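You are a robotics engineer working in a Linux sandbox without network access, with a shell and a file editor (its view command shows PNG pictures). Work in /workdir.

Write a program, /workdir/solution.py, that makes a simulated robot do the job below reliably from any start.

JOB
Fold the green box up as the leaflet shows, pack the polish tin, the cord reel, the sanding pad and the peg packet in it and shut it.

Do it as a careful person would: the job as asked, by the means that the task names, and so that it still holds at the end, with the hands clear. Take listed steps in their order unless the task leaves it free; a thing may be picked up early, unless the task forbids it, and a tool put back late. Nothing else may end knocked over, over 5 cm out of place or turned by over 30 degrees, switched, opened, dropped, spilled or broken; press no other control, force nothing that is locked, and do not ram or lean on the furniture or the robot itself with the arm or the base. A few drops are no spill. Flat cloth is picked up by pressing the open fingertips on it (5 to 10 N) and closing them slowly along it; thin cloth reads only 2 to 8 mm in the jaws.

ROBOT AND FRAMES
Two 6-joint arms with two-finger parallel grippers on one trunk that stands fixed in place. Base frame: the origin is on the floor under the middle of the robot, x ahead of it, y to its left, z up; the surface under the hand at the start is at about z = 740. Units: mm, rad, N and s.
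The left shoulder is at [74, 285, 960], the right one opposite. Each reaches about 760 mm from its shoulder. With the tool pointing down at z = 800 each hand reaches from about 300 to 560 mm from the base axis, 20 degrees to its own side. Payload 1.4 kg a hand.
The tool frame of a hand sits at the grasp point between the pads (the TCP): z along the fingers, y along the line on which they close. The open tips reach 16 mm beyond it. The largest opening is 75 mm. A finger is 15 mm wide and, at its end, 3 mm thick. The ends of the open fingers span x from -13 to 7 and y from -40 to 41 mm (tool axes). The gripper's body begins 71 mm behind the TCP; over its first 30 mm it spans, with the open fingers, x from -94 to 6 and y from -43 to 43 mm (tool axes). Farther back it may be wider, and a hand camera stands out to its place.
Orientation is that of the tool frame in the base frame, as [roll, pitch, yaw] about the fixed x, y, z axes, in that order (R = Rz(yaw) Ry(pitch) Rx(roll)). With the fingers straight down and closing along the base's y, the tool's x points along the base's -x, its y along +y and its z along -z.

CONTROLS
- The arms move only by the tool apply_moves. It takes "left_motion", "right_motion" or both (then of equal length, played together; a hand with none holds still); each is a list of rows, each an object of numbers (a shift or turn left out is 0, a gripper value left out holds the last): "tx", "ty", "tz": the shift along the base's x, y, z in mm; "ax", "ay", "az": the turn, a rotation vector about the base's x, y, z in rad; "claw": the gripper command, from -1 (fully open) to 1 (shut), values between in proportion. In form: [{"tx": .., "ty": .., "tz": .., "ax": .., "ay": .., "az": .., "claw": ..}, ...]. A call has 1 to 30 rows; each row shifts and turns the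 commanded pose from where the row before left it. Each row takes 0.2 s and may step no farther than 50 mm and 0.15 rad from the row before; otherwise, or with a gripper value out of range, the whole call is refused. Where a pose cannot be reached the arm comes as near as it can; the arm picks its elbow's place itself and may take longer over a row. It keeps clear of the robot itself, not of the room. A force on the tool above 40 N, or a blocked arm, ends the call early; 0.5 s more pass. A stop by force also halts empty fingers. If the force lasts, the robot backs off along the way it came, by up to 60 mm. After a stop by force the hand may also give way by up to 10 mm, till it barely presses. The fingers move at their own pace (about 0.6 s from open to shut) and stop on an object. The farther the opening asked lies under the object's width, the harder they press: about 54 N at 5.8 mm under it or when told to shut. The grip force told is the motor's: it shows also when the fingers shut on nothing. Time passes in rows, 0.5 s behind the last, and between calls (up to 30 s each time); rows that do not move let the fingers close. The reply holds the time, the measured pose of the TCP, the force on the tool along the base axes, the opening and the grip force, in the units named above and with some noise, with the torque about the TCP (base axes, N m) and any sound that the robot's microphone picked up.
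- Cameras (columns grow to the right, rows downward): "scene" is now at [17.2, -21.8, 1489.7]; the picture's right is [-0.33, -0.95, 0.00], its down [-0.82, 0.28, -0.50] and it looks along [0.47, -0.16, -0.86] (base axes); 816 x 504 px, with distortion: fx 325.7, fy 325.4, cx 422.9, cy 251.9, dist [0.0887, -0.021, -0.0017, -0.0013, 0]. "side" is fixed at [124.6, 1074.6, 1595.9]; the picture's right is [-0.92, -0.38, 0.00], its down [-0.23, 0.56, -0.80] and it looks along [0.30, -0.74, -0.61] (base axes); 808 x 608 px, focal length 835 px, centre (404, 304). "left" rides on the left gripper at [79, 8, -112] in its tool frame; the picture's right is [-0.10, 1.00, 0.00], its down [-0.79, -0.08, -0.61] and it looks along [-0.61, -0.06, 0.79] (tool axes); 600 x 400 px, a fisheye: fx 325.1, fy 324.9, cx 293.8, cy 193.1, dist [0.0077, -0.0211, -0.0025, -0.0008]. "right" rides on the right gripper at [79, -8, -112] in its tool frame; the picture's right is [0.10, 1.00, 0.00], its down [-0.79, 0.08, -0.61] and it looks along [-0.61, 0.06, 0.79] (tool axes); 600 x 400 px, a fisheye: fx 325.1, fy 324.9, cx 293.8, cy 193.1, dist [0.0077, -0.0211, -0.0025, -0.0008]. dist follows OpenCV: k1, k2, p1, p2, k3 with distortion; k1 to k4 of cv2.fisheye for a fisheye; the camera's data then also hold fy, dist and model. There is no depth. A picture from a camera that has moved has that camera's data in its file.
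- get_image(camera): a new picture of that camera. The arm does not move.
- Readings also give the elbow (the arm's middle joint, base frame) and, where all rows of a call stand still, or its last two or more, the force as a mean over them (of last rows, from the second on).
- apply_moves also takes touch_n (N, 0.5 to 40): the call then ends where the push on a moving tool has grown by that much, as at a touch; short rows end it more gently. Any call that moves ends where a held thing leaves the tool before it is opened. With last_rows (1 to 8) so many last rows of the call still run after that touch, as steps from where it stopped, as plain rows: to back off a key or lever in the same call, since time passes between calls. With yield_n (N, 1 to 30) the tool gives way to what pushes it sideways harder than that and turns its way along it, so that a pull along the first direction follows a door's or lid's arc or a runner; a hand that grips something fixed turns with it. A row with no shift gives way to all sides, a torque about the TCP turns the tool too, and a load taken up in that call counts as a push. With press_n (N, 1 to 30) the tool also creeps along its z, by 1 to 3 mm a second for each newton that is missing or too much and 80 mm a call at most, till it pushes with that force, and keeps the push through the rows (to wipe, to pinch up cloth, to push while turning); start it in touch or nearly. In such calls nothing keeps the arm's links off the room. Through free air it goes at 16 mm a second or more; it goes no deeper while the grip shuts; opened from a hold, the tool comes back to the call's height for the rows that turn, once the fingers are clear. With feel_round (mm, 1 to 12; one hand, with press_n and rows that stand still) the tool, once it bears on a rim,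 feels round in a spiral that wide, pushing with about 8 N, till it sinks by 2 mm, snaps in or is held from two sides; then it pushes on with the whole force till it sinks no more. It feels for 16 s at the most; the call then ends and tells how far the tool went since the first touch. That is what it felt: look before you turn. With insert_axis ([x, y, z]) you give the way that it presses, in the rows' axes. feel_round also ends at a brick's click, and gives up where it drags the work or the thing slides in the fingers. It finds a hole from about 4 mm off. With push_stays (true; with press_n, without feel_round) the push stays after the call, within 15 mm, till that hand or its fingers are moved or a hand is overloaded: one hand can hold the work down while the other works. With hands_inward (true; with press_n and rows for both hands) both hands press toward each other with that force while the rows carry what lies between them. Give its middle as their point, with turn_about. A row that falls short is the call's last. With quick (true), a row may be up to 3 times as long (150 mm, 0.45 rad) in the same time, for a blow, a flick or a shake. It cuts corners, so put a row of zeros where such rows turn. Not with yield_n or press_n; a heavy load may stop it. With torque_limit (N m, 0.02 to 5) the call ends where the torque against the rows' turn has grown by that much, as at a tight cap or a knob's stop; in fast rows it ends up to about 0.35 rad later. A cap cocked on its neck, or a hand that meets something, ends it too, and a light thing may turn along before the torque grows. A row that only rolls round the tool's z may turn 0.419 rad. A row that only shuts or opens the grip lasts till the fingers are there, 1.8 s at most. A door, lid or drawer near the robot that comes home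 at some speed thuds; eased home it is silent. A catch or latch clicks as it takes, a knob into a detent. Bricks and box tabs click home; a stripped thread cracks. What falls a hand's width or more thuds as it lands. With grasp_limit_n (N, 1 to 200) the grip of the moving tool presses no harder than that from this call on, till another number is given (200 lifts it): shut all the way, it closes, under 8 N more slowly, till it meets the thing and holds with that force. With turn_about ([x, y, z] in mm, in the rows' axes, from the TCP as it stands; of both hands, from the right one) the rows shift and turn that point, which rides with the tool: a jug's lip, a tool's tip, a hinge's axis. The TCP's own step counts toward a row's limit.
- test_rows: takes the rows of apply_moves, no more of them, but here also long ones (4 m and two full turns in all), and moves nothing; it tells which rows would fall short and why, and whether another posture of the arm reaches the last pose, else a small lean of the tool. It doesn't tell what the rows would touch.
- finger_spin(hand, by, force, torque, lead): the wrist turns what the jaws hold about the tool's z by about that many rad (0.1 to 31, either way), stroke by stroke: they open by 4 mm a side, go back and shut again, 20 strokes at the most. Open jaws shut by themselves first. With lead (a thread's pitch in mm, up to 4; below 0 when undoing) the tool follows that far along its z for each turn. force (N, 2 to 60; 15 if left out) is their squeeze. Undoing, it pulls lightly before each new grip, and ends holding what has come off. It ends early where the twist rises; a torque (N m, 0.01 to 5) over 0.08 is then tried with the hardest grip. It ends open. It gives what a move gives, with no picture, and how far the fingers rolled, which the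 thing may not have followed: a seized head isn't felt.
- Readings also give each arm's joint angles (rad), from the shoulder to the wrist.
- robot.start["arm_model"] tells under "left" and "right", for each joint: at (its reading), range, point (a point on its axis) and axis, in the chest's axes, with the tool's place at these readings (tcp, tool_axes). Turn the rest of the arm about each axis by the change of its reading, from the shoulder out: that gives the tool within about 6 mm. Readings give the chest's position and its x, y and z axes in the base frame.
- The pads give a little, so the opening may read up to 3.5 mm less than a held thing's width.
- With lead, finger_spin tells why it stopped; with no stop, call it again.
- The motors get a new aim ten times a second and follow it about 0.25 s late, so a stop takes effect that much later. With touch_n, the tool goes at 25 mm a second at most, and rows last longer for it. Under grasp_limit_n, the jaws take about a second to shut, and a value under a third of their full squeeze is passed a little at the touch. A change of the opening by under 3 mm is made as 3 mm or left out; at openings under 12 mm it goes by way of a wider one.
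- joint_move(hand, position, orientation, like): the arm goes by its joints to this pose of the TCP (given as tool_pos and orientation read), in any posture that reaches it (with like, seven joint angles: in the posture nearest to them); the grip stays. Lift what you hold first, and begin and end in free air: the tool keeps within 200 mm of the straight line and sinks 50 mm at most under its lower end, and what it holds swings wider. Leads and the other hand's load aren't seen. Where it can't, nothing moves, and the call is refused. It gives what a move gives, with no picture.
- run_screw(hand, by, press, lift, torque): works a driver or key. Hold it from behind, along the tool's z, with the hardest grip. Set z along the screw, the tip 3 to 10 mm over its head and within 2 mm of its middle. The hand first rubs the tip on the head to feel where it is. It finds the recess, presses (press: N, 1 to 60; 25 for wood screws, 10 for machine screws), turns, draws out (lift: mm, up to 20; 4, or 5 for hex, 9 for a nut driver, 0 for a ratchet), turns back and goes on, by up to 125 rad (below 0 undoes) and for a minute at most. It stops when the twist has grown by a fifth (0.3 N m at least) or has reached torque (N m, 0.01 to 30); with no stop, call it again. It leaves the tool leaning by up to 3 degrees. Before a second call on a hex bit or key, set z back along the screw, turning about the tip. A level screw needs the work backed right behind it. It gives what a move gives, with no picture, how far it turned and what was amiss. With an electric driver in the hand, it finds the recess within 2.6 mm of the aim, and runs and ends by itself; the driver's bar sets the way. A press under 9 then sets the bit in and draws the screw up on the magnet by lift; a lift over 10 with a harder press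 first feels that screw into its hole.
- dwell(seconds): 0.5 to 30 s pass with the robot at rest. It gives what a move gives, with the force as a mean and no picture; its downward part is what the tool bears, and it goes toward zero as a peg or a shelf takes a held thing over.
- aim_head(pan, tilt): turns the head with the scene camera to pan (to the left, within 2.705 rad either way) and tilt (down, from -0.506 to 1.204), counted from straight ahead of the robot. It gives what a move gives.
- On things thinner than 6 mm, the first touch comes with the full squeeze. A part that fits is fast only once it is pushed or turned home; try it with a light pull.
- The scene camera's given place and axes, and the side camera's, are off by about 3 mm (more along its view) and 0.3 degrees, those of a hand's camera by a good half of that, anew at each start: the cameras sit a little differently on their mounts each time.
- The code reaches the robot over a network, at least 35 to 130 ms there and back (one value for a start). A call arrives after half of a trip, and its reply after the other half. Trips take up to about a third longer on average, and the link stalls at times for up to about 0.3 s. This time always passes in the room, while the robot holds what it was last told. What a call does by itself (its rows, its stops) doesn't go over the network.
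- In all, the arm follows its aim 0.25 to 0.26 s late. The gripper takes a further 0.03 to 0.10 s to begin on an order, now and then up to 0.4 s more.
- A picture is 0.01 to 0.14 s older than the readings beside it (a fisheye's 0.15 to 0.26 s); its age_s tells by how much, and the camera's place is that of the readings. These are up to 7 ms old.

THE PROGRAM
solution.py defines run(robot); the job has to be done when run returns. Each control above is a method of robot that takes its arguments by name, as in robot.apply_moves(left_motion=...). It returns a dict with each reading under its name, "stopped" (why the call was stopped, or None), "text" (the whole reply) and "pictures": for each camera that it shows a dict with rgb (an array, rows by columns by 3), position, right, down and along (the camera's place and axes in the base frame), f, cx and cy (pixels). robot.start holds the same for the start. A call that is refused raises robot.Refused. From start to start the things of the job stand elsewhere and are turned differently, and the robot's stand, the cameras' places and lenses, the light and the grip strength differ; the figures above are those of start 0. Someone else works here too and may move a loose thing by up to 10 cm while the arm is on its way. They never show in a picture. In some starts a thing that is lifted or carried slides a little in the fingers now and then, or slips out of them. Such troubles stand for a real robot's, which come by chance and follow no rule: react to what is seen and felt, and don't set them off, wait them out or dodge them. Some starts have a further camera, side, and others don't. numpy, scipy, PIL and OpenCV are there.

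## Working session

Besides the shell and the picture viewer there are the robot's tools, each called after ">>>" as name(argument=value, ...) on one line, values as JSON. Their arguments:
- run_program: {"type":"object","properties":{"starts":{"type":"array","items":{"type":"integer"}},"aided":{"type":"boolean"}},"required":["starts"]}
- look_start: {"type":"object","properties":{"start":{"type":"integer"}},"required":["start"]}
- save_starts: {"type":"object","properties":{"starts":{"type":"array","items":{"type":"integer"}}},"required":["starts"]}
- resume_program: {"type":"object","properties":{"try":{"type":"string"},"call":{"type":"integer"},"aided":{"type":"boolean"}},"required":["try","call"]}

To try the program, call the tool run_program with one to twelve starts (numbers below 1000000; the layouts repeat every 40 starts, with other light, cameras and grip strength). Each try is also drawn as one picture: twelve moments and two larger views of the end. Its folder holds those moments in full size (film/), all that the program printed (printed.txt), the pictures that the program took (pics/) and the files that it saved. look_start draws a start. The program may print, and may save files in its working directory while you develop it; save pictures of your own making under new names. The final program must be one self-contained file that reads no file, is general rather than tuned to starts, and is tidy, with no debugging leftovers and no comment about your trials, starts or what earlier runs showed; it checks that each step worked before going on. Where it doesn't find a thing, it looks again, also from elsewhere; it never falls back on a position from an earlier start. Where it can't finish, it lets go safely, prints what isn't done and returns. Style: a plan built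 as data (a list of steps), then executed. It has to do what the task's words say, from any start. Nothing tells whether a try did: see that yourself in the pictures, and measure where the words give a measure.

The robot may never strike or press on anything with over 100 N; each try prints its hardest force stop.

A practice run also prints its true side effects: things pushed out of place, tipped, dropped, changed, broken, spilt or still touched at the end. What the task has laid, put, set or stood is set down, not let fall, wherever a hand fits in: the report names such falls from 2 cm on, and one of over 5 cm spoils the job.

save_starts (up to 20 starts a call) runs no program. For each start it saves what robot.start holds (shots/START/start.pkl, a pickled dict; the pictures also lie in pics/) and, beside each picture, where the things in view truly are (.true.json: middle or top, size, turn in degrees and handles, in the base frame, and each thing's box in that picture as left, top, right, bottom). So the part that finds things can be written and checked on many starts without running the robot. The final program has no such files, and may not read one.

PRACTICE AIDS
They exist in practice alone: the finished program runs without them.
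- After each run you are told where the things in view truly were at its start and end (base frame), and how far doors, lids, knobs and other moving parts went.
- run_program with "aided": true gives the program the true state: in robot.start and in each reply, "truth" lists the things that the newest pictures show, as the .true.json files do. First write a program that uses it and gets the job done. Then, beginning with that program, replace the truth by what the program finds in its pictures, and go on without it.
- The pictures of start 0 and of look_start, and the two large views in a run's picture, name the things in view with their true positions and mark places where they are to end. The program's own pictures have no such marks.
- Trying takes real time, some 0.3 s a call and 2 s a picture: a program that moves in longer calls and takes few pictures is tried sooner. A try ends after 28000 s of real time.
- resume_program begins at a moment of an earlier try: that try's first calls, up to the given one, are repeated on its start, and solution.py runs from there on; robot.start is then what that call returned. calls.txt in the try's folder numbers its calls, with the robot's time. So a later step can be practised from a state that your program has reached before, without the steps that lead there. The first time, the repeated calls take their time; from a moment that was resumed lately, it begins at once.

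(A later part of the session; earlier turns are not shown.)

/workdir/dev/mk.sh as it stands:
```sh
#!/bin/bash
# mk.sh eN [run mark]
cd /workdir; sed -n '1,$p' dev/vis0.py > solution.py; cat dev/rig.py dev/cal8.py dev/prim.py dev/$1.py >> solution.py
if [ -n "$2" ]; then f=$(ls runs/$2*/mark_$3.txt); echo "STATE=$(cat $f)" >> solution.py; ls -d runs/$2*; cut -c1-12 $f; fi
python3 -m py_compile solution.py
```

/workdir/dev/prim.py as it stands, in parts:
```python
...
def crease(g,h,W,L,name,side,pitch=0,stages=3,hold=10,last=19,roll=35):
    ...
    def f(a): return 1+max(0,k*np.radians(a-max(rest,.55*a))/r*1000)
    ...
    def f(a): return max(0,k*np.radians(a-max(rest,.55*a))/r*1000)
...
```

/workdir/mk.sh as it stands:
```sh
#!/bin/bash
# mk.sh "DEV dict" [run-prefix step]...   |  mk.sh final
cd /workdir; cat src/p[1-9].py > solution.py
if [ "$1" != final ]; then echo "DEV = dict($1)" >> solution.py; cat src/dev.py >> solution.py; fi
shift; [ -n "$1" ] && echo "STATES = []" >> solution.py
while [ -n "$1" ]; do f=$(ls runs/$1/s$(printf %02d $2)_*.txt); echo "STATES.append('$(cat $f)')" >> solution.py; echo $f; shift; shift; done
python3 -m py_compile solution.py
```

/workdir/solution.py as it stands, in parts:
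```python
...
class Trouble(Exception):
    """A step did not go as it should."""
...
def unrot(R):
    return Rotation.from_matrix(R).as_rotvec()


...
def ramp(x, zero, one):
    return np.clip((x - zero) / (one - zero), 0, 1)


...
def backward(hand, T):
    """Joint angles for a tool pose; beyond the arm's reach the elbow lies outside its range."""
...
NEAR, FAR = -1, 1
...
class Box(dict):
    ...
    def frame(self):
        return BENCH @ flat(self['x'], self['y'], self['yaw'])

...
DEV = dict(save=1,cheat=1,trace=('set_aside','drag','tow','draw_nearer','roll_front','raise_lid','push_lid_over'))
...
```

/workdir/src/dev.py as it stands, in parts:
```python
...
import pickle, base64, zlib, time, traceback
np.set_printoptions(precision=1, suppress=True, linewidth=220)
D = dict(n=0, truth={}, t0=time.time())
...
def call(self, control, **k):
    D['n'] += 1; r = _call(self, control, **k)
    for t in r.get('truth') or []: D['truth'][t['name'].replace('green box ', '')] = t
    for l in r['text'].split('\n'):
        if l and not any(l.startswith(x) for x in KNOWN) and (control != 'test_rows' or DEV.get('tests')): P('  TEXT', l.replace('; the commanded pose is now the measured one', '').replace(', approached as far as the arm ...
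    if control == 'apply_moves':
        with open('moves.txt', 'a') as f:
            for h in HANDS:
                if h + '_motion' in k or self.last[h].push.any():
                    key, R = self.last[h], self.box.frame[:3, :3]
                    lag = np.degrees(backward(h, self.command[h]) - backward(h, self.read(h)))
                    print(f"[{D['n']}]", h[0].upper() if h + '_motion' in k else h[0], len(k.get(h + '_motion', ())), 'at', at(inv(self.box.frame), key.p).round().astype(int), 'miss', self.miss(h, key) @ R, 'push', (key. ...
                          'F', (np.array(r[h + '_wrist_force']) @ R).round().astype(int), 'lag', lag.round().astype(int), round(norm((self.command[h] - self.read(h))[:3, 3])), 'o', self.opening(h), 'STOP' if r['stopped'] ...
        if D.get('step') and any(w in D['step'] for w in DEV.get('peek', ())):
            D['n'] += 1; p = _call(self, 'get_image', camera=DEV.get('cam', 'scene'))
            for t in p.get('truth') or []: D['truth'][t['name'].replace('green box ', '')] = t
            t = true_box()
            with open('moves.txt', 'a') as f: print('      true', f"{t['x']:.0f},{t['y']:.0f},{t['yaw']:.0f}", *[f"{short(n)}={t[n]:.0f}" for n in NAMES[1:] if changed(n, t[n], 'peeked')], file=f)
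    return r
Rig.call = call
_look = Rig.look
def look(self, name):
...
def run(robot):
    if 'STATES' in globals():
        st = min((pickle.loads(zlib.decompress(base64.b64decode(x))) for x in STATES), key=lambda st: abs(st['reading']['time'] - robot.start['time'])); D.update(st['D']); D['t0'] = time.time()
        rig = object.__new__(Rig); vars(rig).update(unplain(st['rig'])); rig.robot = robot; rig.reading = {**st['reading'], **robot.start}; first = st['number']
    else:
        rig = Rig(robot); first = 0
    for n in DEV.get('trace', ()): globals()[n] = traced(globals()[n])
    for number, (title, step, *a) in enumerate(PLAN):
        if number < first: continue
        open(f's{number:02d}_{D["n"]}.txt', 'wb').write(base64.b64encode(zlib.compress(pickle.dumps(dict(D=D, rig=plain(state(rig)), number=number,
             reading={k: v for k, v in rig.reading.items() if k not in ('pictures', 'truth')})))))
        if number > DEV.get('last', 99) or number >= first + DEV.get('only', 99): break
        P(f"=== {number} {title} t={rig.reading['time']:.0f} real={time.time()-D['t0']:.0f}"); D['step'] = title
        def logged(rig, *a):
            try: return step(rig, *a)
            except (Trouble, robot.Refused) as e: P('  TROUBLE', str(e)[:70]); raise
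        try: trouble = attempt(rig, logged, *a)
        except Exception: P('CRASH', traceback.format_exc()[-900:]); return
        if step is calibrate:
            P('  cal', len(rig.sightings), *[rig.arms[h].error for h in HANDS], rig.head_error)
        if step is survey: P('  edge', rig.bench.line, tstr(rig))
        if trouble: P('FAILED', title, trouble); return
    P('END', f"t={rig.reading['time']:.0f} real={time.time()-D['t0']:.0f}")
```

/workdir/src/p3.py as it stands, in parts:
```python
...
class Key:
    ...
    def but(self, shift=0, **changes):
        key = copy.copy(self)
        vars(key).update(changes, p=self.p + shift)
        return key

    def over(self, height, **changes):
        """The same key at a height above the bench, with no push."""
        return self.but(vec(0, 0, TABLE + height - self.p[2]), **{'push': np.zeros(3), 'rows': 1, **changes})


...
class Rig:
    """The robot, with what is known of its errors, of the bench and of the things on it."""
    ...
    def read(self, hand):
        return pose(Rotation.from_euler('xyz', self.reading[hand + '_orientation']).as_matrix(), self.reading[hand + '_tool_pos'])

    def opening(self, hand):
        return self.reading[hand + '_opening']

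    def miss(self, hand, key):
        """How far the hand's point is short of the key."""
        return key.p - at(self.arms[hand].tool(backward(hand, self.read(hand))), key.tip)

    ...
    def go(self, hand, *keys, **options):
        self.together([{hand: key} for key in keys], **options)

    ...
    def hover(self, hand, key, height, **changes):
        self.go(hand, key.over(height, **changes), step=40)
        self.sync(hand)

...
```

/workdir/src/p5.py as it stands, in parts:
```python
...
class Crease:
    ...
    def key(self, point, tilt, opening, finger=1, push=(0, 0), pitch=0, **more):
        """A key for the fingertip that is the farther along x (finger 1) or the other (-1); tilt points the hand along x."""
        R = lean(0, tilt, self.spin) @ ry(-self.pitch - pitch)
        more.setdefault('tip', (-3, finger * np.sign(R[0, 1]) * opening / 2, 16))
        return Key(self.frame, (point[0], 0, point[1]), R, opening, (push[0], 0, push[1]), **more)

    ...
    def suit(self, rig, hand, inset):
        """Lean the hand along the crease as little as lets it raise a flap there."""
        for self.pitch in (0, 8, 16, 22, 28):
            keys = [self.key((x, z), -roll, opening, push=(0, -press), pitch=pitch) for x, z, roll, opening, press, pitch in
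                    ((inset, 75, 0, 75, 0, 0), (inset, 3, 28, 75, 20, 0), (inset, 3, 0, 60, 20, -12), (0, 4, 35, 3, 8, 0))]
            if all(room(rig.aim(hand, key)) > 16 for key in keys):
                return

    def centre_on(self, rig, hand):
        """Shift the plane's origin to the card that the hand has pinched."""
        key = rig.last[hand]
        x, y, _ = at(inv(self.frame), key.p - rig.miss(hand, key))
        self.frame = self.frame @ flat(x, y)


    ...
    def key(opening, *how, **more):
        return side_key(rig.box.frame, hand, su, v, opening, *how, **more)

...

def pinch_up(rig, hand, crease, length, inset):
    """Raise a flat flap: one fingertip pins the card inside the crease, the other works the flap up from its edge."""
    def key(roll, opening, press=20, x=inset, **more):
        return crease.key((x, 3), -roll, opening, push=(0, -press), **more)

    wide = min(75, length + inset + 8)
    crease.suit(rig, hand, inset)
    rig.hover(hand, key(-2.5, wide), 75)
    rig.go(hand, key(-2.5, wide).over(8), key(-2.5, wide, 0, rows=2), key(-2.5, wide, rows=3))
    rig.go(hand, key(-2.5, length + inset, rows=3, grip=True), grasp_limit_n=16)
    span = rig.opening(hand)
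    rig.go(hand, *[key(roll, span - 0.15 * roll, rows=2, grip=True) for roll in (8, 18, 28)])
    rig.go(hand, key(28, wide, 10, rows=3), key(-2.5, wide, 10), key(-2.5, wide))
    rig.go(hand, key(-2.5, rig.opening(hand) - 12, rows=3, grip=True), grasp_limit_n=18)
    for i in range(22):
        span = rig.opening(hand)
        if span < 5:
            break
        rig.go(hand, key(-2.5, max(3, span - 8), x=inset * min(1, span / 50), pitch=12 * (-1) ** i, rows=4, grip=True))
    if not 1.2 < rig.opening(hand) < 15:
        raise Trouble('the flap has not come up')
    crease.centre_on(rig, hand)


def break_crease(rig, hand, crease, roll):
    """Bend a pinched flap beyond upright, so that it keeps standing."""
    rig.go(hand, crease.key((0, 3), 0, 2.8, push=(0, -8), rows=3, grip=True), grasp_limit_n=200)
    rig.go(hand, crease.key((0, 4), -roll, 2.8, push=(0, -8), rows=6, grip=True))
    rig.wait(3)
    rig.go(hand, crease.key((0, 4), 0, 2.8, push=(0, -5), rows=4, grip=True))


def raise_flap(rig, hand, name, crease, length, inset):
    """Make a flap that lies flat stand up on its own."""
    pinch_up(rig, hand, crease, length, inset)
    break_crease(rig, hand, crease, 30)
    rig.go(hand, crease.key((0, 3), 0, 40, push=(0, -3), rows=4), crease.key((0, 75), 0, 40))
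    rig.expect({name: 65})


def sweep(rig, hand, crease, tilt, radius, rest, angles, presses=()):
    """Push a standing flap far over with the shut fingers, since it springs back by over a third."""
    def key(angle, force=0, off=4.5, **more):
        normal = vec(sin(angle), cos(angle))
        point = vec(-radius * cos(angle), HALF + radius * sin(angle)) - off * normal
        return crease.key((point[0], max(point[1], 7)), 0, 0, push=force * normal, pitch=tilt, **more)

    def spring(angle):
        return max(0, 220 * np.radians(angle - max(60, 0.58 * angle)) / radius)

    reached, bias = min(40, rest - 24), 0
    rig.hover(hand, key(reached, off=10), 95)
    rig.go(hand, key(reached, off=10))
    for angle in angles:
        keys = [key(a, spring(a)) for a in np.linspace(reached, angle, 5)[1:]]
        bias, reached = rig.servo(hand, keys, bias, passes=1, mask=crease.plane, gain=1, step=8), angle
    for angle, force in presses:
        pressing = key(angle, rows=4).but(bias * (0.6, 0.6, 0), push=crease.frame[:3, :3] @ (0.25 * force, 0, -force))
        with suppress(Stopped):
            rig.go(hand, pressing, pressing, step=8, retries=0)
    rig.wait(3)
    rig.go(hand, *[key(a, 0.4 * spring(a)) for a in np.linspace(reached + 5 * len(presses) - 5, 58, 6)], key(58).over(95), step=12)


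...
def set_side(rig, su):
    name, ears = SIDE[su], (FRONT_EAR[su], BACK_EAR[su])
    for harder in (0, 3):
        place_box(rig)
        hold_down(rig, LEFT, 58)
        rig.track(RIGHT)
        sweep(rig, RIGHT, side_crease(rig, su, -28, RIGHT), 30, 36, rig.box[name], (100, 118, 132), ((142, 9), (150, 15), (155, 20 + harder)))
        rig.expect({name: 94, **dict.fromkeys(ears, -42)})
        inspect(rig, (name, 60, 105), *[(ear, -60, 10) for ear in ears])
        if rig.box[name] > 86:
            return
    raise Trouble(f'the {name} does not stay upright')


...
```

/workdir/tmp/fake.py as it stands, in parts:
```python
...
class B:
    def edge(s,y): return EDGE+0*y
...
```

```bash
cd /workdir; echo sweep; awk -F'[][]' '$2>=309 && $2<=317' runs/065_start0/moves.txt | grep -v '\] l 0' | cut -c1-130;  awk -F'[][]' '$2>=331 && $2<=338' runs/065_start0/moves.txt | grep -v '\] l 0'| cut -c1-130; echo pinch0; awk -F'[][]' '$2>=195 && $2<=205' runs/065_start0/moves.txt | cut -c1-130; echo pinch4;  awk -F'[][]' '$2>=195 && $2<=215' runs/065_start4/moves.txt | cut -c1-130; grep -h "TROUBLE\|===" runs/065_start[78]/out.txt | cut -c1-70 | grep -B1 "not come"
```

```text
sweep
[309] R 5 at [121 -28  17] miss [-0.5 -2.2  1.2] push [0 0 0] F [-2 -2  1] lag [ 0 -1  1  0  0  0] 3 o 0.0 
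[310] R 10 at [ 85 -28  38] miss [ 3.  -2.3  9.4] push [-4  0 -1] F [ 5  1 -2] lag [1 0 1 4 1 1] 26 o 0.0 
[311] R 4 at [ 77 -28  45] miss [-1.5 -1.8 14.3] push [-5  0 -2] F [ 1 -2 -1] lag [1 0 1 6 2 1] 38 o 0.0 
[312] R 4 at [ 64 -28  45] miss [-5.3 -1.2 15. ] push [-4  0 -4] F [6 0 1] lag [1 0 2 7 2 2] 45 o 0.0 
[313] R 9 at [ 58 -28  27] miss [-11.7  -2.6   7.1] push [-2  0 -9] F [4 0 8] lag [1 2 3 7 1 1] 64 o 0.0 
[314] R 10 at [ 54 -28  23] miss [-15.6  -3.6   8.1] push [ -4   0 -15] F [ 5 -1 12] lag [ 1  5  4 11  1  2] 104 o 0.0 
[315] R 9 at [ 53 -28  21] miss [-37.1  -8.    2.9] push [ -5   0 -20] F [1 1 1] lag [ 2  6  5 17  2  3] 156 o 0.0 STOP
[316] L 4 at [ 0 58  3] miss [-0.2  0.5  1.1] push [  0   0 -15] F [ 1  2 18] lag [0 4 2 3 4 0] 62 o 20.2 
[316] r 0 at [ 53 -28  21] miss [-32.4  -5.5   4.9] push [ -5   0 -20] F [1 0 0] lag [ 0  0  0 -1  0  0] 5 o 0.0 
[331] R 4 at [121 -28  17] miss [ 0.6 -1.9 -0.6] push [0 0 0] F [-3 -1  0] lag [0 0 0 0 0 0] 2 o 0.0 
[332] R 10 at [ 85 -28  38] miss [ 3.4 -0.6  7.7] push [-4  0 -1] F [-1 -2  1] lag [1 0 2 3 1 1] 26 o 0.0 
[333] R 4 at [ 77 -28  43] miss [ 3.1  0.2 12.5] push [-5  0 -2] F [4 0 0] lag [1 0 2 4 1 1] 34 o 0.0 
[334] R 4 at [ 69 -28  44] miss [ 1.7  1.2 14.5] push [-4  0 -4] F [4 1 1] lag [1 0 2 5 2 1] 38 o 0.0 
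[335] R 9 at [ 62 -28  27] miss [-9.3 -0.3  8.5] push [-2  0 -9] F [4 1 7] lag [1 2 2 7 1 1] 60 o 0.0 
[336] R 10 at [ 59 -28  23] miss [-13.4  -0.3   8.6] push [ -4   0 -15] F [ 5 -1 13] lag [1 4 4 9 0 2] 100 o 0.0 
[337] R 11 at [ 57 -28  21] miss [-40.1  -4.9  10.9] push [ -6   0 -23] F [3 2 1] lag [ 2  6  6 19  3  3] 170 o 0.0 STOP
[338] L 4 at [ 0 59  3] miss [-3.1 -1.1  0.8] push [  0   0 -15] F [ 1  0 18] lag [0 4 3 3 4 0] 62 o 20.0 
[338] r 0 at [ 57 -28  21] miss [-33.   -0.7  13.6] push [ -6   0 -23] F [ 1 -1  0] lag [ 0  0  0 -2  0  0] 8 o 0.0 
pinch0
[195] L 9 at [-66  40  75] miss [ 2.1 -2.6 -2.2] push [0 0 0] F [-2  3  1] lag [ 0  1 -1  0  0  0] 4 o 75.0 
[196] L 10 at [-66  40   3] miss [ 1.4 -2.1  0.9] push [  0   0 -20] F [ 3  2 25] lag [ 0  5  4  3 -1  0] 75 o 74.5 
[197] L 3 at [-66  40   3] miss [ 5.1 -2.   0.9] push [  0   0 -20] F [-1  2 26] lag [ 0  6  4  3 -1  0] 72 o 67.1 
[198] L 6 at [-66  40   3] miss [-4.   0.8  2.6] push [  0   0 -20] F [ 0  0 21] lag [ 0  5  3 -4  3  2] 51 o 45.8 
[199] L 9 at [-66  40   3] miss [ 6.4 -3.   1.6] push [  0   0 -20] F [ 0 -1 28] lag [ 0  5  4  2 -1  0] 71 o 74.6 
[200] L 3 at [-66  40   3] miss [ 9.5 -1.6  1.4] push [  0   0 -20] F [-3  1 27] lag [ 1  6  3  2 -1  0] 69 o 66.8 
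[201] L 4 at [-66  40   3] miss [12.3 -4.2  2.2] push [  0   0 -20] F [-6  4 32] lag [1 6 3 5 1 0] 79 o 66.6 
[202] L 4 at [-66  40   3] miss [10.7 -0.4  2.2] push [  0   0 -20] F [-4  0 24] lag [ 1  5  3 -1 -2  1] 55 o 66.6 
[203] L 4 at [-66  40   3] miss [12.5 -4.   2.2] push [  0   0 -20] F [-6  5 31] lag [1 6 3 5 1 0] 79 o 66.5 
[204] L 4 at [-66  40   3] miss [10.8 -0.4  2.4] push [  0   0 -20] F [-3  0 24] lag [ 1  6  3 -1 -2  1] 54 o 66.6 
[205] L 4 at [-66  40   3] miss [13.  -4.6  3. ] push [  0   0 -20] F [-5  3 32] lag [1 6 3 4 1 0] 79 o 66.5 
pinch4
[195] L 14 at [66 40 75] miss [ 2.8 -0.   1.5] push [0 0 0] F [ 5 -2  0] lag [ 0  0  0 -1  0  1] 3 o 74.9 
[196] L 11 at [66 40  3] miss [-0.1 -0.   5. ] push [  0   0 -20] F [-4 -1 19] lag [ 0  7  3 -1  1  1] 76 o 74.9 
[197] L 3 at [66 40  3] miss [-1.6  0.1  4.9] push [  0   0 -20] F [ 3 -2 19] lag [ 0  7  3 -1  1  1] 77 o 69.7 
[198] L 6 at [66 40  3] miss [ 9.4 -1.5  8.8] push [  0   0 -20] F [-2 -4 19] lag [ 1  6  3  6 -3 -2] 102 o 48.4 
[199] L 11 at [66 40  3] miss [-2.4 -0.4  5.4] push [  0   0 -20] F [ 0 -1 18] lag [ 0  7  3 -1  1  0] 77 o 74.9 
[200] L 3 at [66 40  3] miss [-5.7 -0.   4.8] push [  0   0 -20] F [ 6 -3 19] lag [0 7 3 0 1 0] 80 o 69.7 
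[201] L 4 at [66 40  3] miss [-5.7 -1.   3.2] push [  0   0 -20] F [ 3 -1 19] lag [0 7 4 1 3 1] 88 o 69.7 
[202] L 4 at [66 40  3] miss [-7.3  3.5  6.2] push [  0   0 -20] F [-2  1 19] lag [ 0  7  2 -1 -1  0] 75 o 68.6 
[203] L 4 at [66 40  3] miss [-6.7 -0.9  3.3] push [  0   0 -20] F [ 2 -2 19] lag [0 7 4 1 3 1] 88 o 67.9 
[204] L 4 at [66 40  3] miss [-8.4  3.2  6.4] push [  0   0 -20] F [ 1  0 18] lag [ 0  7  2  0 -1  0] 76 o 67.6 
[205] L 4 at [66 40  3] miss [-7.4 -1.1  3.2] push [  0   0 -20] F [ 3 -2 19] lag [0 7 4 2 2 1] 89 o 67.1 
[206] L 4 at [66 40  3] miss [-12.    5.3   4. ] push [  0   0 -20] F [-2  2 19] lag [ 0  8  2  0 -1  0] 80 o 66.6 
[207] L 4 at [66 40  3] miss [-7.9 -0.7  3.6] push [  0   0 -20] F [ 2  0 20] lag [0 7 4 2 2 1] 89 o 66.3 
[208] L 4 at [66 40  3] miss [-11.1   4.4   5. ] push [  0   0 -20] F [-1  1 18] lag [ 0  7  2  0 -1  0] 79 o 66.0 
[209] L 4 at [66 40  3] miss [-8.4 -0.8  3.5] push [  0   0 -20] F [ 2 -1 20] lag [0 7 4 2 2 1] 89 o 65.8 
[210] L 4 at [66 40  3] miss [-13.1   3.5   4.4] push [  0   0 -20] F [-2  1 19] lag [ 0  7  3  0 -1 -1] 80 o 65.3 
[211] L 4 at [66 40  3] miss [-9.  -1.2  3.5] push [  0   0 -20] F [ 1 -1 20] lag [0 7 3 3 2 1] 90 o 64.7 
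[212] L 4 at [66 40  3] miss [-8.2  1.7  6.3] push [  0   0 -20] F [-3  1 19] lag [ 0  7  3 -1 -2  0] 75 o 52.8 
[213] L 4 at [66 40  3] miss [-8.  -0.8  3.3] push [  0   0 -20] F [ 1 -2 20] lag [0 7 3 3 1 0] 90 o 32.0 
[214] L 4 at [74 40  3] miss [-11.3  -0.3   6.2] push [  0   0 -20] F [ 0  0 17] lag [ 0  8  1  1 -3 -1] 78 o 16.1 
[215] L 4 at [80 40  3] miss [-7.1 -1.7  3.7] push [  0   0 -20] F [ 3 -1 18] lag [0 7 4 4 1 0] 94 o 0.0 
[163] === 5 raise the near side t=226 real=367
[208]   TROUBLE the flap has not come up
[242] === 6 raise the far side t=360 real=584
[282]   TROUBLE the flap has not come up
--
[197] === 6 raise the far side t=261 real=425
[237]   TROUBLE the flap has not come up
```

```bash
cd /workdir; python3 - <<'E'
s=open('src/dev.py').read()
s=s.replace("_look = Rig.look","""_together = Rig.together
def together(self, stages, *a, **k):
    if DEV.get('split') and any(w in D['step'] for w in DEV.get('peek', ())):
        for stage in stages: _together(self, [stage], *a, **k)
    else: _together(self, stages, *a, **k)
Rig.together = together
_look = Rig.look""")
s=s.replace("    for n in DEV.get('trace'","    globals()['TRIES'] = DEV.get('tries', 1)\n    for n in DEV.get('trace'")
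s=s.replace("""            with open('moves.txt', 'a') as f: print('      true',""","""            with open('moves.txt', 'a') as f: f.seek(f.tell() - 1); f.truncate(); print(' |',""")
s=s.replace("""                    lag = np.degrees""","""                    if h + '_motion' not in k and not DEV.get('holder'): continue
                    tool = R.T @ self.arms[h].tool(backward(h, self.read(h)))[:3, :3] @ key.R.T @ R
                    lag = np.degrees""")
s=s.replace("""'miss', self.miss(h, key) @ R,""","""'miss', self.miss(h, key) @ R, 'ang', np.degrees(unrot(tool)),""")
s=s.replace("""np.set_printoptions(precision=1, suppress=True, linewidth=220)""","""np.set_printoptions(precision=1, suppress=True, linewidth=220, formatter={'float': lambda x: f'{x:.1f}', 'int': str})""")
s=s.replace("'lag', lag.round().astype(int), round(","'lag', int(np.abs(lag[3:]).max()), round(")
open('src/dev.py','w').write(s)
s=open('src/p5.py').read()
s=s.replace("""    def key(angle, force=0, off=4.5, **more):
        normal""","""    def key(angle, force=0, off=4.5, **more):
        normal""")
s=s.replace("def sweep(rig, hand, crease, tilt, radius, rest, angles, presses=()):","def sweep(rig, hand, crease, tilt, radius, rest, angles, presses=(), brace=0):")
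s=s.replace("return crease.key((point[0], max(point[1], 7)), 0, 0, push","return crease.key((point[0], max(point[1], 7)), brace * ramp(angle, 70, 130), 0, push")
s=s.replace("""        pressing = key(angle, rows=4).but(bias * (0.6, 0.6, 0), push=crease.frame[:3, :3] @ (0.25 * force, 0, -force))
""","""        pressing = key(angle, force, rows=4).but(bias * (1, 1, 0))
""")
s=s.replace("((142, 9), (150, 15), (155, 20 + harder)))","((142, 10), (150, 16), (155, 22 + harder)), 18 * (su == FAR))")
s=s.replace("    for i in range(22):","    for i in range(8):")
open('src/p5.py','w').write(s)
E
./mk.sh "cheat=1,peek=('raise',),cam='left',split=1,only=1" 065_start0 5
```

```text
runs/065_start0/s05_189.txt
```

>>> resume_program(try="065_start0", call=189, aided=true)

```text
start 0: the program ran to its end; ended at 318 s after 51 calls; force stops 0; side effects: kit box is still touched; kit box left side is still touched; picture: runs/066_start0/film.png
truly, at the start (base frame, mm): green box middle [491.0, 34.0, 741.0], turned 16.0 degrees; polish tin middle [300.0, -296.0, 750.0], turned -79.0 degrees; green box inside top [491.0, 36.0, 743.0], turned 16.0 degrees; cord reel middle [340.0, -143.0, 751.0], turned 71.0 degrees; sanding pad middle [564.0, -209.0, 750.0], turned -50.0 degrees; peg packet middle [408.0, -226.0, 750.0], turned 135.0 degrees; green box left side middle [385.0, 3.0, 741.0], turned to 0.0 degrees (shut 90.0, open 0.0); green box left back ear middle [354.0, 109.0, 741.0], turned to 0.0 degrees (shut 90.0, open 0.0); green box left front ear middle [417.0, -105.0, 741.0], turned to -0.0 degrees (shut 90.0, open 0.0); green box left lid wing middle [333.0, 216.0, 741.0], turned to 0.0 degrees (shut 90.0, open 0.0); green box back wall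 middle [460.0, 141.0, 741.0], turned to -0.0 degrees (shut 90.0, open 0.0); green box inner wall middle [538.0, -124.0, 741.0], turned to 0.0 degrees (shut 90.0, open 0.0); green box wall top middle [530.0, -98.0, 741.0], turned to -0.0 degrees (shut 90.0, open 0.0); green box front wall middle [523.0, -72.0, 741.0], turned to -0.0 degrees (shut 90.0, open 0.0); green box lid middle [430.0, 242.0, 741.0], turned to 0.0 degrees (shut 90.0, open 0.0); green box right side middle [597.0, 66.0, 741.0], turned to 0.0 degrees (shut 90.0, open 0.0)
truly, at the end (base frame, mm): green box middle [393.0, 5.0, 741.0], turned 2.0 degrees; polish tin middle [430.0, -338.0, 750.0], turned -79.0 degrees; green box inside top [393.0, 7.0, 743.0], turned 2.0 degrees; cord reel middle [433.0, -425.0, 751.0], turned 70.0 degrees; sanding pad middle [519.0, -335.0, 750.0], turned -2.0 degrees; peg packet middle [355.0, -382.0, 750.0], turned -180.0 degrees; green box left side middle [283.0, 2.0, 746.0], turned to 11.6 degrees (shut 90.0, open 0.0); green box left back ear middle [280.0, 112.0, 746.0], turned to 0.3 degrees (shut 90.0, open 0.0); green box back wall middle [390.0, 116.0, 742.0], turned to 0.3 degrees (shut 90.0, open 0.0); green box left front ear middle [286.0, -111.0, 746.0], turned to 0.0 degrees (shut 90.0, open 0.0); green box inner wall middle [398.0, -160.0, 742.0], turned to 0.1 degrees (shut 90.0, open 0.0); green box left lid wing middle [286.0, 221.0, 742.0], turned to 0.1 degrees (shut 90.0, open 0.0); green box front wall middle [396.0, -106.0, 742.0], turned to 0.2 degrees (shut 90.0, open 0.0); green box wall top middle [397.0, -133.0, 742.0], turned to -0.1 degrees (shut 90.0, open 0.0); green box lid middle [386.0, 221.0, 742.0], turned to -0.3 degrees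 (shut 90.0, open 0.0); green box right side middle [503.0, 8.0, 742.0], turned to 0.1 degrees (shut 90.0, open 0.0)
truly, parts that move: green box left side turns from 90 (shut) to 0 (open) degrees: 0 at the start, 0 to 16.3 on the way, 11.6 at the end; green box left back ear turns from 90 (shut) to 0 (open) degrees: 0 at the start, 0 to 0.3 on the way, 0.3 at the end; green box left front ear turns from 90 (shut) to 0 (open) degrees: -0 at the start, -0 to -0 on the way, 0 at the end; green box left lid wing turns from 90 (shut) to 0 (open) degrees: 0 at the start, 0 to 0.1 on the way, 0.1 at the end; green box back wall turns from 90 (shut) to 0 (open) degrees: -0 at the start, -0.1 to 0.3 on the way, 0.3 at the end; green box inner wall turns from 90 (shut) to 0 (open) degrees: 0 at the start, 0 to 0.1 on the way, 0.1 at the end; green box wall top turns from 90 (shut) to 0 (open) degrees: -0 at the start, -0.1 to -0 on the way, -0.1 at the end; green box front wall turns from 90 (shut) to 0 (open) degrees: -0 at the start, -0 to 0.2 on the way, 0.2 at the end
```

```bash
cd /workdir; tail -n +5 $(ls -d runs/* | tail -1)/moves.txt | head -24
```

```text
[201] L 9 at [-66 40 75] miss [1.6 -1.9 0.4] ang [-0.2 0.0 0.2] push [0 0 0] F [-2 3 0] lag 0 2 o 75.0  | 404,5,2
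[203] L 4 at [-66 40 8] miss [-1.2 2.8 -2.4] ang [-0.2 -0.1 -0.2] push [0 0 0] F [1 0 2] lag 0 4 o 75.0  | 404,5,2
[205] L 2 at [-66 40 3] miss [-0.8 2.3 -3.0] ang [-0.2 -0.1 -0.1] push [0 0 0] F [0 0 3] lag 0 4 o 75.0  | 404,5,2
[207] L 4 at [-66 40 3] miss [3.1 -2.7 0.8] ang [0.1 1.0 0.9] push [0 0 -20] F [4 -1 23] lag 3 74 o 74.6  | 404,6,2
[209] L 3 at [-66 40 3] miss [5.6 -1.6 0.4] ang [0.2 1.1 1.0] push [0 0 -20] F [-2 2 25] lag 2 72 o 68.6  | 401,6,2
[211] L 2 at [-66 40 3] miss [3.4 -1.9 0.2] ang [1.5 -0.5 0.9] push [0 0 -20] F [-3 0 23] lag 1 61 o 67.7  | 401,6,2 ns=13
[213] L 2 at [-66 40 3] miss [-3.7 -0.4 1.4] ang [0.1 -1.4 -0.2] push [0 0 -20] F [1 0 19] lag 1 54 o 47.2  | 400,5,2 ns=5
[215] L 2 at [-66 40 3] miss [-12.8 -0.3 8.9] ang [-0.2 -2.8 -0.6] push [0 0 -20] F [2 2 17] lag 1 47 o 13.3  | 394,5,2
[217] L 3 at [-66 40 3] miss [10.6 -0.3 -2.4] ang [0.1 2.6 0.5] push [0 0 -10] F [1 0 12] lag 3 30 o 74.2  | 392,5,2
[219] L 4 at [-66 40 3] miss [11.9 -2.1 -0.8] ang [0.9 2.2 0.1] push [0 0 -10] F [-2 0 13] lag 0 34 o 74.4  | 392,5,2
[221] L 2 at [-66 40 3] miss [13.9 -4.0 1.3] ang [1.5 2.1 0.1] push [0 0 -20] F [-3 -1 26] lag 1 67 o 74.3  | 392,5,2
[223] L 3 at [-66 40 3] miss [15.1 -2.8 0.6] ang [1.3 2.4 0.3] push [0 0 -20] F [-6 1 26] lag 0 67 o 67.4  | 392,5,2
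[225] L 4 at [-66 40 3] miss [17.8 -5.7 2.3] ang [1.6 3.4 1.0] push [0 0 -20] F [-5 2 30] lag 3 76 o 67.1  | 392,5,2 ns=11
[227] L 4 at [-66 40 3] miss [16.4 -2.0 2.2] ang [1.1 2.8 -0.4] push [0 0 -20] F [-4 -1 24] lag 2 52 o 67.2  | 392,5,2 ns=8
[229] L 4 at [-66 40 3] miss [17.5 -5.6 2.3] ang [1.7 3.5 1.4] push [0 0 -20] F [-7 4 31] lag 2 77 o 66.7  | 392,5,2 ns=13
[231] L 4 at [-66 40 3] miss [17.1 -1.7 2.3] ang [1.1 2.6 -0.7] push [0 0 -20] F [-4 0 23] lag 1 51 o 66.8  | 392,5,2 ns=9
[233] L 4 at [-66 40 3] miss [17.7 -5.7 2.3] ang [1.6 3.3 1.5] push [0 0 -20] F [-6 4 31] lag 3 76 o 66.2  | 393,5,2 ns=14
[235] L 4 at [-66 40 3] miss [16.8 -1.8 2.4] ang [1.4 2.9 -0.8] push [0 0 -20] F [-6 -1 23] lag 2 52 o 66.4  | 393,5,2 ns=10
[237] L 4 at [-66 40 3] miss [17.7 -5.4 2.2] ang [1.2 3.6 1.6] push [0 0 -20] F [-6 3 33] lag 3 77 o 65.8  | 393,5,2 ns=16
[239] L 4 at [-66 40 3] miss [17.0 -1.9 2.3] ang [1.8 2.6 -1.2] push [0 0 -20] F [-4 -2 21] lag 2 51 o 65.9  | 393,5,2 ns=12
```

```bash
cd /workdir; python3 - <<'E'
s=open('src/p5.py').read()
a=s.index("def pinch_up"); b=s.index("def break_crease")
s=s[:a]+'''def pinch_up(rig, hand, crease, length, inset):
    """Raise a flat flap: one fingertip pins the card inside the crease, the other works the flap up from its edge."""
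    def key(roll, opening, press=20, x=inset, **more):
        return crease.key((x, 3), -roll, opening, push=(0, -press), **more)

    def squeeze(roll, span, **more):
        return key(roll, span, **more).but(opening=span - 7)

    def prise():
        rig.go(hand, squeeze(-2.5, length + inset - 2, rows=3), grasp_limit_n=16)
        span = rig.opening(hand)
        rig.go(hand, *[squeeze(roll, span - 0.15 * roll) for roll in (3, 9, 15, 21, 28)], key(28, span - 5, rows=1).but(opening=None))
        rig.go(hand, key(28, wide, 12, rows=3), key(-2.5, wide, 12), key(-2.5, wide))

    def rock_shut():
        rig.go(hand, key(-2.5, wide - 14, rows=3, grip=True), grasp_limit_n=18)
        for i in range(10):
            span = rig.opening(hand)
            if span < 5 or (i > 2 and span > length + inset - 8):
                break
            rig.go(hand, key(-2.5, max(3, span - 8), x=inset * min(1, span / 50), pitch=12 * (-1) ** i, rows=4, grip=True))

    wide = min(75, length + inset + 8)
    crease.suit(rig, hand, inset)
    rig.hover(hand, key(-2.5, wide), 75)
    rig.go(hand, key(-2.5, wide).over(8), key(-2.5, wide, 0, rows=2), key(-2.5, wide, rows=3))
    prise()
    for _ in range(3):
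        prise()
        rock_shut()
        if rig.opening(hand) < 15:
            break
    if not 1.2 < rig.opening(hand) < 15:
        raise Trouble('the flap has not come up')
    crease.centre_on(rig, hand)


'''+s[b:]
open('src/p5.py','w').write(s)
E
./mk.sh "cheat=1,peek=('raise','upright'),cam='left',only=4" 065_start0 5
```

```text
runs/065_start0/s05_189.txt
```

>>> resume_program(try="065_start0", call=189, aided=true)

```text
start 0: the program ran to its end; ended at 504 s after 205 calls; force stops 1, the hardest at 40 N; side effects: none; picture: runs/067_start0/film.png
truly, at the start (base frame, mm): green box middle [491.0, 34.0, 741.0], turned 16.0 degrees; polish tin middle [300.0, -296.0, 750.0], turned -79.0 degrees; green box inside top [491.0, 36.0, 743.0], turned 16.0 degrees; cord reel middle [340.0, -143.0, 751.0], turned 71.0 degrees; sanding pad middle [564.0, -209.0, 750.0], turned -50.0 degrees; peg packet middle [408.0, -226.0, 750.0], turned 135.0 degrees; green box left side middle [385.0, 3.0, 741.0], turned to 0.0 degrees (shut 90.0, open 0.0); green box left back ear middle [354.0, 109.0, 741.0], turned to 0.0 degrees (shut 90.0, open 0.0); green box left front ear middle [417.0, -105.0, 741.0], turned to -0.0 degrees (shut 90.0, open 0.0); green box left lid wing middle [333.0, 216.0, 741.0], turned to 0.0 degrees (shut 90.0, open 0.0); green box back wall middle [460.0, 141.0, 741.0], turned to -0.0 degrees (shut 90.0, open 0.0); green box inner wall middle [538.0, -124.0, 741.0], turned to 0.0 degrees (shut 90.0, open 0.0); green box wall top middle [530.0, -98.0, 741.0], turned to -0.0 degrees (shut 90.0, open 0.0); green box front wall middle [523.0, -72.0, 741.0], turned to -0.0 degrees (shut 90.0, open 0.0); green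 box lid middle [430.0, 242.0, 741.0], turned to 0.0 degrees (shut 90.0, open 0.0); green box right side middle [597.0, 66.0, 741.0], turned to 0.0 degrees (shut 90.0, open 0.0)
truly, at the end (base frame, mm): green box middle [386.0, 5.0, 741.0], turned -2.0 degrees; polish tin middle [430.0, -338.0, 750.0], turned -79.0 degrees; green box inside top [386.0, 7.0, 743.0], turned -2.0 degrees; cord reel middle [433.0, -425.0, 751.0], turned 70.0 degrees; sanding pad middle [519.0, -335.0, 750.0], turned -2.0 degrees; peg packet middle [355.0, -382.0, 750.0], turned -180.0 degrees; green box lid flap middle [395.0, 323.0, 742.0], turned to 0.1 degrees (shut 90.0, open 0.0); green box inner wall middle [382.0, -160.0, 742.0], turned to 0.1 degrees (shut 90.0, open 0.0); green box wall top middle [383.0, -133.0, 742.0], turned to -0.1 degrees (shut 90.0, open 0.0); green box left front ear middle [280.0, -97.0, 767.0], turned to -39.5 degrees (shut 90.0, open 0.0); green box front wall middle [383.0, -105.0, 742.0], turned to 0.1 degrees (shut 90.0, open 0.0); green box left lid wing middle [292.0, 227.0, 742.0], turned to 0.3 degrees (shut 90.0, open 0.0); green box lid middle [392.0, 222.0, 742.0], turned to -0.1 degrees (shut 90.0, open 0.0); green box right front ear middle [487.0, -103.0, 767.0], turned to -40.3 degrees (shut 90.0, open 0.0); green box right lid wing middle [493.0, 222.0, 742.0], turned to 0.3 degrees (shut 90.0, open 0.0); green box left side middle [301.0, 8.0, 766.0], turned to 93.2 degrees (shut 90.0, open 0.0)
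truly, parts that move: green box left side turns from 90 (shut) to 0 (open) degrees: 0 at the start, 0 to 159.6 on the way, 93.2 at the end; green box left back ear turns from 90 (shut) to 0 (open) degrees: 0 at the start, -74.3 to 0.3 on the way, -39.5 at the end; green box left front ear turns from 90 (shut) to 0 (open) degrees: -0 at the start, -74.4 to -0 on the way, -39.5 at the end; green box left lid wing turns from 90 (shut) to 0 (open) degrees: 0 at the start, 0 to 0.3 on the way, 0.3 at the end; green box back wall turns from 90 (shut) to 0 (open) degrees: -0 at the start, -0.3 to 4.2 on the way, 0.1 at the end; green box inner wall turns from 90 (shut) to 0 (open) degrees: 0 at the start, 0 to 0.1 on the way, 0.1 at the end; green box wall top turns from 90 (shut) to 0 (open) degrees: -0 at the start, -0.1 to -0 on the way, -0.1 at the end; green box front wall turns from 90 (shut) to 0 (open) degrees: -0 at the start, -0 to 0.4 on the way, 0.1 at the end
```

```bash
cd /workdir; cat > lg.sh <<'E'
#!/bin/bash
# lg.sh [run] from to : contact moves only
d=$(ls -d runs/$1* | tail -1)
awk -F'[][]' -v a=${2:-0} -v b=${3:-99999} '$2>=a && $2<=b' $d/moves.txt | awk '{z=$7; gsub(/]/,"",z); if (z+0<'${4:-72}') print}' | sed 's/ push \[0 0 0\]//; s/ at / /; s/  |/|/; s/-0\.0/0/g; s/\.0\b//g'
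E
chmod +x lg.sh; cat $(ls -d runs/* | tail -1)/out.txt; ./lg.sh ""
```

```text
[189] === 5 raise the near side t=274 real=0
[196]   track lr at 404,5,2 err 1.0,2.9,-0.1  sh=0.90
[207]   TEXT stopped in row 3 (left hand): the force on the tool passed its limit at 40 N (the readings are from after the stop)
[258]   track lr at 406,11,2 err 0.8,2.2,-0.2 ns=64 sh=0.90
[258] === 6 raise the far side t=343 real=127
[261]   track lr at 406,11,2 err 0.8,2.2,-0.2  sh=0.89
[278]   track  at 388,5,-1 err 0.7,3.2,0.4  sh=0.99
[322]   track lr at 387,6,-1 err 0.4,2.8,-0.4 fs=66(-68) sh=0.83
[322] === 7 set the far side upright t=418 real=248
[328]   track r at 387,6,-1 err 0.5,3.0,-0.4  sh=0.87
[358]   track lr at 386,6,-2 err 1.0,2.6,0.4 fs=94 ffe=-40 fbe=-40 sh=0.82
[358] === 8 set the near side upright t=461 real=322
[364]   track r at 386,6,-2 err 1.0,1.8,0.5  sh=0.80
[394]   track lr at 386,5,-2 err 1.3,3.0,0.5 ns=93 nfe=-40 nbe=-40 sh=0.87
[394] END t=503 real=395
[199] L 10 [-66 40 3] miss [1.1 -2 1.1] ang [0.1 1 1.4] push [0 0 -20] F [3 1 25] lag 3 75 o 74.5| 404,5,2
[201] L 3 [-66 40 3] miss [5.6 -2.4 1.4] ang [0.5 1.2 1.4] push [0 0 -20] F [-1 1 26] lag 2 71 o 69.6| 402,5,2
[203] L 6 [-66 40 3] miss [-2.3 1 0.3] ang [0.4 -0.2 0.1] push [0 0 -20] F [0 1 21] lag 4 53 o 58.6| 402,5,2
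[205] L 9 [-66 40 3] miss [4.5 -2.8 1.4] ang [0.7 1.2 0.7] push [0 0 -20] F [1 0 25] lag 2 73 o 74.4| 402,5,2
[207] L 3 [-66 40 3] miss [4.2 1.2 -3.1] ang [0.1 0.3 0.6] push [0 0 -20] F [0 0 0] lag 2 76 o 69.4 STOP | 401,5,2
[209] L 4 [-66 40 3] miss [7.7 -2.5 1.6] ang [0.9 1.4 0.7] push [0 0 -20] F [-3 0 26] lag 2 70 o 63.4| 402,5,2
[211] L 6 [-66 40 3] miss [3.7 0.3 0.7] ang [0.1 1.2 -0.1] push [0 0 -20] F [1 0 21] lag 5 52 o 51.2| 401,5,2 ns=8
[213] L 9 [-66 40 3] miss [10.5 -4.2 4] ang [1.8 1.7 0.5] push [0 0 -20] F [-3 -1 27] lag 1 67 o 74.3| 401,5,2
[215] L 3 [-66 40 3] miss [10.4 -2.3 1.7] ang [1.3 1.4 0.3] push [0 0 -20] F [-4 1 27] lag 1 68 o 62.8| 401,5,2
[217] L 4 [-66 40 3] miss [14.5 -5.6 2.9] ang [1.1 3.3 1.5] push [0 0 -20] F [-6 2 31] lag 3 77 o 62.4| 401,5,2 ns=13
[219] L 4 [-66 40 3] miss [13.1 -1.1 2.5] ang [0.8 1.8 -0.5] push [0 0 -20] F [-3 -1 24] lag 1 53 o 62.6| 401,5,2 ns=8
[221] L 4 [-66 40 3] miss [14.1 -5.4 2.4] ang [0.7 3.5 1.8] push [0 0 -20] F [-5 3 31] lag 3 78 o 61.8| 401,5,2 ns=16
[223] L 3 [-66 40 3] miss [8.7 -3.2 3] ang [0.4 1.5 0.1] push [0 0 -20] F [-4 2 26] lag 3 68 o 62| 401,5,2 ns=10
[225] L 6 [-66 40 3] miss [9.5 -0.8 0] ang [0.3 2.3 0] push [0 0 -20] F [-1 -1 20] lag 6 53 o 51.6| 402,5,2 ns=50
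[227] L 9 [-66 40 3] miss [16.2 -3.7 4.3] ang [1.3 3 0.4] push [0 0 -20] F [-5 0 26] lag 1 65 o 74.4| 402,5,2 ns=22
[229] L 3 [-66 40 3] miss [12.4 -3.2 3.3] ang [1.3 2 0.3] push [0 0 -20] F [-3 1 26] lag 1 66 o 52.7| 402,5,2
[231] L 4 [-66 40 3] miss [18.2 -5 2.4] ang [0.6 4.8 1.4] push [0 0 -20] F [-5 3 31] lag 3 75 o 49.2| 402,5,2 ns=34
[233] L 4 [-67 40 3] miss [16.2 -1.6 2.1] ang [1.3 3 -0.9] push [0 0 -20] F [-3 -3 24] lag 2 51 o 44.3| 402,5,2 ns=40
[235] L 4 [-69 40 3] miss [10.8 -5.1 2.4] ang [1.2 2.5 0.9] push [0 0 -20] F [-5 3 33] lag 3 76 o 28.1| 402,5,2 ns=69
[237] L 4 [-75 40 3] miss [1.9 -0.8 1.7] ang [0.9 -0.1 -0.4] push [0 0 -20] F [-3 0 24] lag 2 55 o 7.8| 402,5,2 ns=89
[239] L 4 [-83 40 3] miss [5.1 -5.3 2.6] ang [1.7 1 0] push [0 0 -20] F [-3 3 28] lag 2 73 o 6.7| 402,5,2
[241] L 4 [-84 40 3] miss [4.7 -1.5 1.1] ang [0.2 0.9 0] push [0 0 -20] F [0 0 22] lag 1 51 o 2.6| 403,5,2
[243] L 3 [-88 41 3] miss [-1.1 0.3 -3.3] ang [2.2 -1.5 0.3] push [0 0 -8] F [-2 -6 12] lag 2 29 o 2.2| 403,5,2 BW=3
[245] L 6 [-88 41 4] miss [-4.9 -2.9 -1.7] ang [2.7 -2.9 -2.2] push [0 0 -8] F [-6 1 13] lag 3 23 o 2.4| 406,9,2 ns=114
[248] L 4 [-88 41 4] miss [-4.6 -2.2 -2.6] ang [1 -0.8 0.2] push [0 0 -5] F [1 -2 9] lag 1 19 o 2.2| 406,9,2 ns=89
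[266] R 14 [-86 -20 9] miss [-1 -2.1 -3] ang [0.7 -0.5 0] F [1 0 0] lag 0 4 o 2.2| 408,12,2 ns=89
[268] R 5 [-109 -20 9] miss [-8.1 -2 -2.9] ang [0.7 -1.8 0] F [2 1 2] lag 1 8 o 2.2| 395,8,0
[270] R 5 [-116 -22 9] miss [-8.8 -2.7 -2.8] ang [0.7 -1.9 0.1] F [2 0 2] lag 1 9 o 2.2| 388,7,0
[281] L 11 [66 40 3] miss [2.3 -4.7 0.2] ang [2.3 -0.4 -0.6] push [0 0 -20] F [-2 -1 24] lag 3 80 o 74.5| 388,5,-1
[283] L 3 [66 40 3] miss [-0.2 -4.6 0.6] ang [1.6 -0.3 -0.7] push [0 0 -20] F [-2 2 24] lag 2 80 o 69| 389,5,-1
[285] L 6 [66 40 3] miss [7.6 -6.2 3.8] ang [2.5 0.9 0.8] push [0 0 -20] F [-4 2 29] lag 4 109 o 57.4| 389,5,-1 fs=5
[287] L 9 [66 40 3] miss [1.1 -3.4 0.4] ang [1.6 -0.7 -0.9] push [0 0 -20] F [1 0 23] lag 2 80 o 74.9| 389,5,-1
[289] L 3 [66 40 3] miss [-2.1 -3.3 0.4] ang [1.6 -0.7 -0.9] push [0 0 -20] F [2 1 23] lag 2 82 o 68.6| 392,5,-1
[291] L 6 [66 40 3] miss [1.6 -4 2.1] ang [2.2 -0.8 0.6] push [0 0 -20] F [-2 2 25] lag 6 115 o 59.5| 392,5,-1 fs=49
[293] L 9 [66 40 3] miss [-4.3 -2.6 0.3] ang [1 -2 -1] push [0 0 -20] F [3 0 24] lag 1 83 o 74.9| 392,5,-1 fs=20
[295] L 3 [66 40 3] miss [-5.2 -1.9 0.1] ang [0.5 -1.2 -0.8] push [0 0 -20] F [-1 3 22] lag 1 84 o 61| 392,5,-1
[297] L 4 [66 40 3] miss [-9.3 -2.7 -0.4] ang [0.4 -2.5 -1.6] push [0 0 -20] F [2 1 23] lag 3 94 o 54.7| 392,5,-1 fs=28
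[299] L 4 [66 40 3] miss [-16.3 0.5 1.7] ang [0.4 -3.9 0.2] push [0 0 -20] F [0 1 20] lag 2 84 o 40.1| 392,5,-1 fs=38
[301] L 4 [70 40 3] miss [-5.5 -1.7 -1.3] ang [0.2 -0.7 0.4] push [0 0 -20] F [0 3 25] lag 3 94 o 9.4| 392,5,-1 fs=78
[303] L 4 [83 40 3] miss [-3.8 -3.8 2] ang [0.8 -0.6 -0.1] push [0 0 -20] F [-1 1 20] lag 1 81 o 2.8| 392,5,-1 fs=88
[305] L 3 [87 44 3] miss [-1.3 -3.1 -8.2] ang [3.5 -1.9 -0.7] push [0 0 -8] F [3 -4 14] lag 3 44 o 2.2| 390,7,-2 lid=4 fs=92
[307] L 6 [87 44 4] miss [3 -3.3 -4.8] ang [2.9 0 1.5] push [0 0 -8] F [3 -5 17] lag 4 55 o 2.5| 385,10,-4 fs=117
[310] L 4 [87 44 4] miss [0 -2 -3.4] ang [2.3 -1.2 -0.6] push [0 0 -5] F [-4 2 8] lag 2 26 o 2.2| 389,7,-2 BW=4 lid=-0 fs=91 fbe=-3
[325] L 10 [0 58 3] miss [-1.3 0.4 0.7] ang [0.3 0.2 -0.1] push [0 0 -15] F [-1 2 17] lag 3 63 o 20| 387,6,-1
[331] R 5 [121 -28 17] miss [-0.3 0.1 -0.4] ang [0 0 0] F [-7 -4 2] lag 0 0 o 0| 387,6,-1
[333] R 10 [85 -28 38] miss [0 1.8 6.3] ang [-0.9 -0.3 -0.1] push [-4 0 -1] F [1 -2 2] lag 4 27 o 0| 387,6,-1 fs=95
[335] R 4 [74 -28 42] miss [-5.2 1.9 11.3] ang [-0.9 -1.1 -0.1] push [-5 0 -2] F [0 -2 2] lag 5 36 o 0| 386,6,-2 fs=108
[337] R 4 [61 -28 42] miss [-13.2 2.4 13.8] ang [-0.8 -3.1 0] push [-4 0 -4] F [0 -1 3] lag 6 43 o 0| 386,6,-2 fs=120
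[339] R 10 [48 -28 27] miss [-17.7 1.6 4.5] ang [0.4 -3.8 -0.3] push [-6 0 -8] F [6 -3 10] lag 7 71 o 0| 386,6,-2 fs=138 ffe=-8 fbe=-8
[341] R 9 [44 -28 23] miss [-16.6 2.5 5] ang [0.1 -3.4 -0.4] push [-8 0 -14] F [8 -3 15] lag 8 97 o 0| 386,6,-2 fs=144 ffe=-20 fbe=-20
[343] R 8 [43 -28 21] miss [-15.3 2.5 6.4] ang [0.2 -3.1 -0.4] push [-9 0 -20] F [7 -4 22] lag 9 122 o 0| 386,6,-2 fs=152 ffe=-46 fbe=-46
[361] L 10 [0 58 3] miss [-0.9 1.2 0.8] ang [0 -0.2 0.3] push [0 0 -15] F [0 1 18] lag 3 63 o 20.2| 386,6,-2
[367] R 4 [-121 -28 17] miss [-0.1 -2.1 -3.1] ang [0.4 -0.1 0.1] F [2 1 0] lag 0 4 o 0| 386,6,-2
[369] R 11 [-85 -28 38] miss [-2.7 1.3 0.1] ang [-0.3 -0.1 0.3] push [4 0 -1] F [-4 0 -3] lag 3 21 o 0| 386,6,-2 ns=101
[371] R 4 [-76 -28 35] miss [1.5 1.6 -0.7] ang [-0.2 0.9 0.2] push [5 0 -2] F [-2 0 3] lag 3 23 o 0| 386,6,-2 ns=109
[373] R 4 [-64 -28 30] miss [3.2 1.9 0.1] ang [-0.1 0.9 0.4] push [4 0 -4] F [-5 -1 4] lag 3 20 o 0| 386,6,-2 ns=130
[375] R 8 [-58 -28 27] miss [6.5 2.5 -0.5] ang [0.1 2 0.3] push [6 0 -8] F [-6 -1 8] lag 5 28 o 0| 386,6,-2 ns=138 nfe=-6 nbe=-6
[377] R 8 [-54 -28 23] miss [7.8 3.2 -1] ang [0 2.3 0.2] push [8 0 -14] F [-7 -1 13] lag 7 39 o 0| 386,6,-2 ns=143 nfe=-19 nbe=-19
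[379] R 8 [-53 -28 21] miss [7 3.6 1.8] ang [0.2 3 0.2] push [9 0 -20] F [-7 -2 18] lag 9 51 o 0| 386,6,-2 ns=155 nfe=-56 nbe=-56
```

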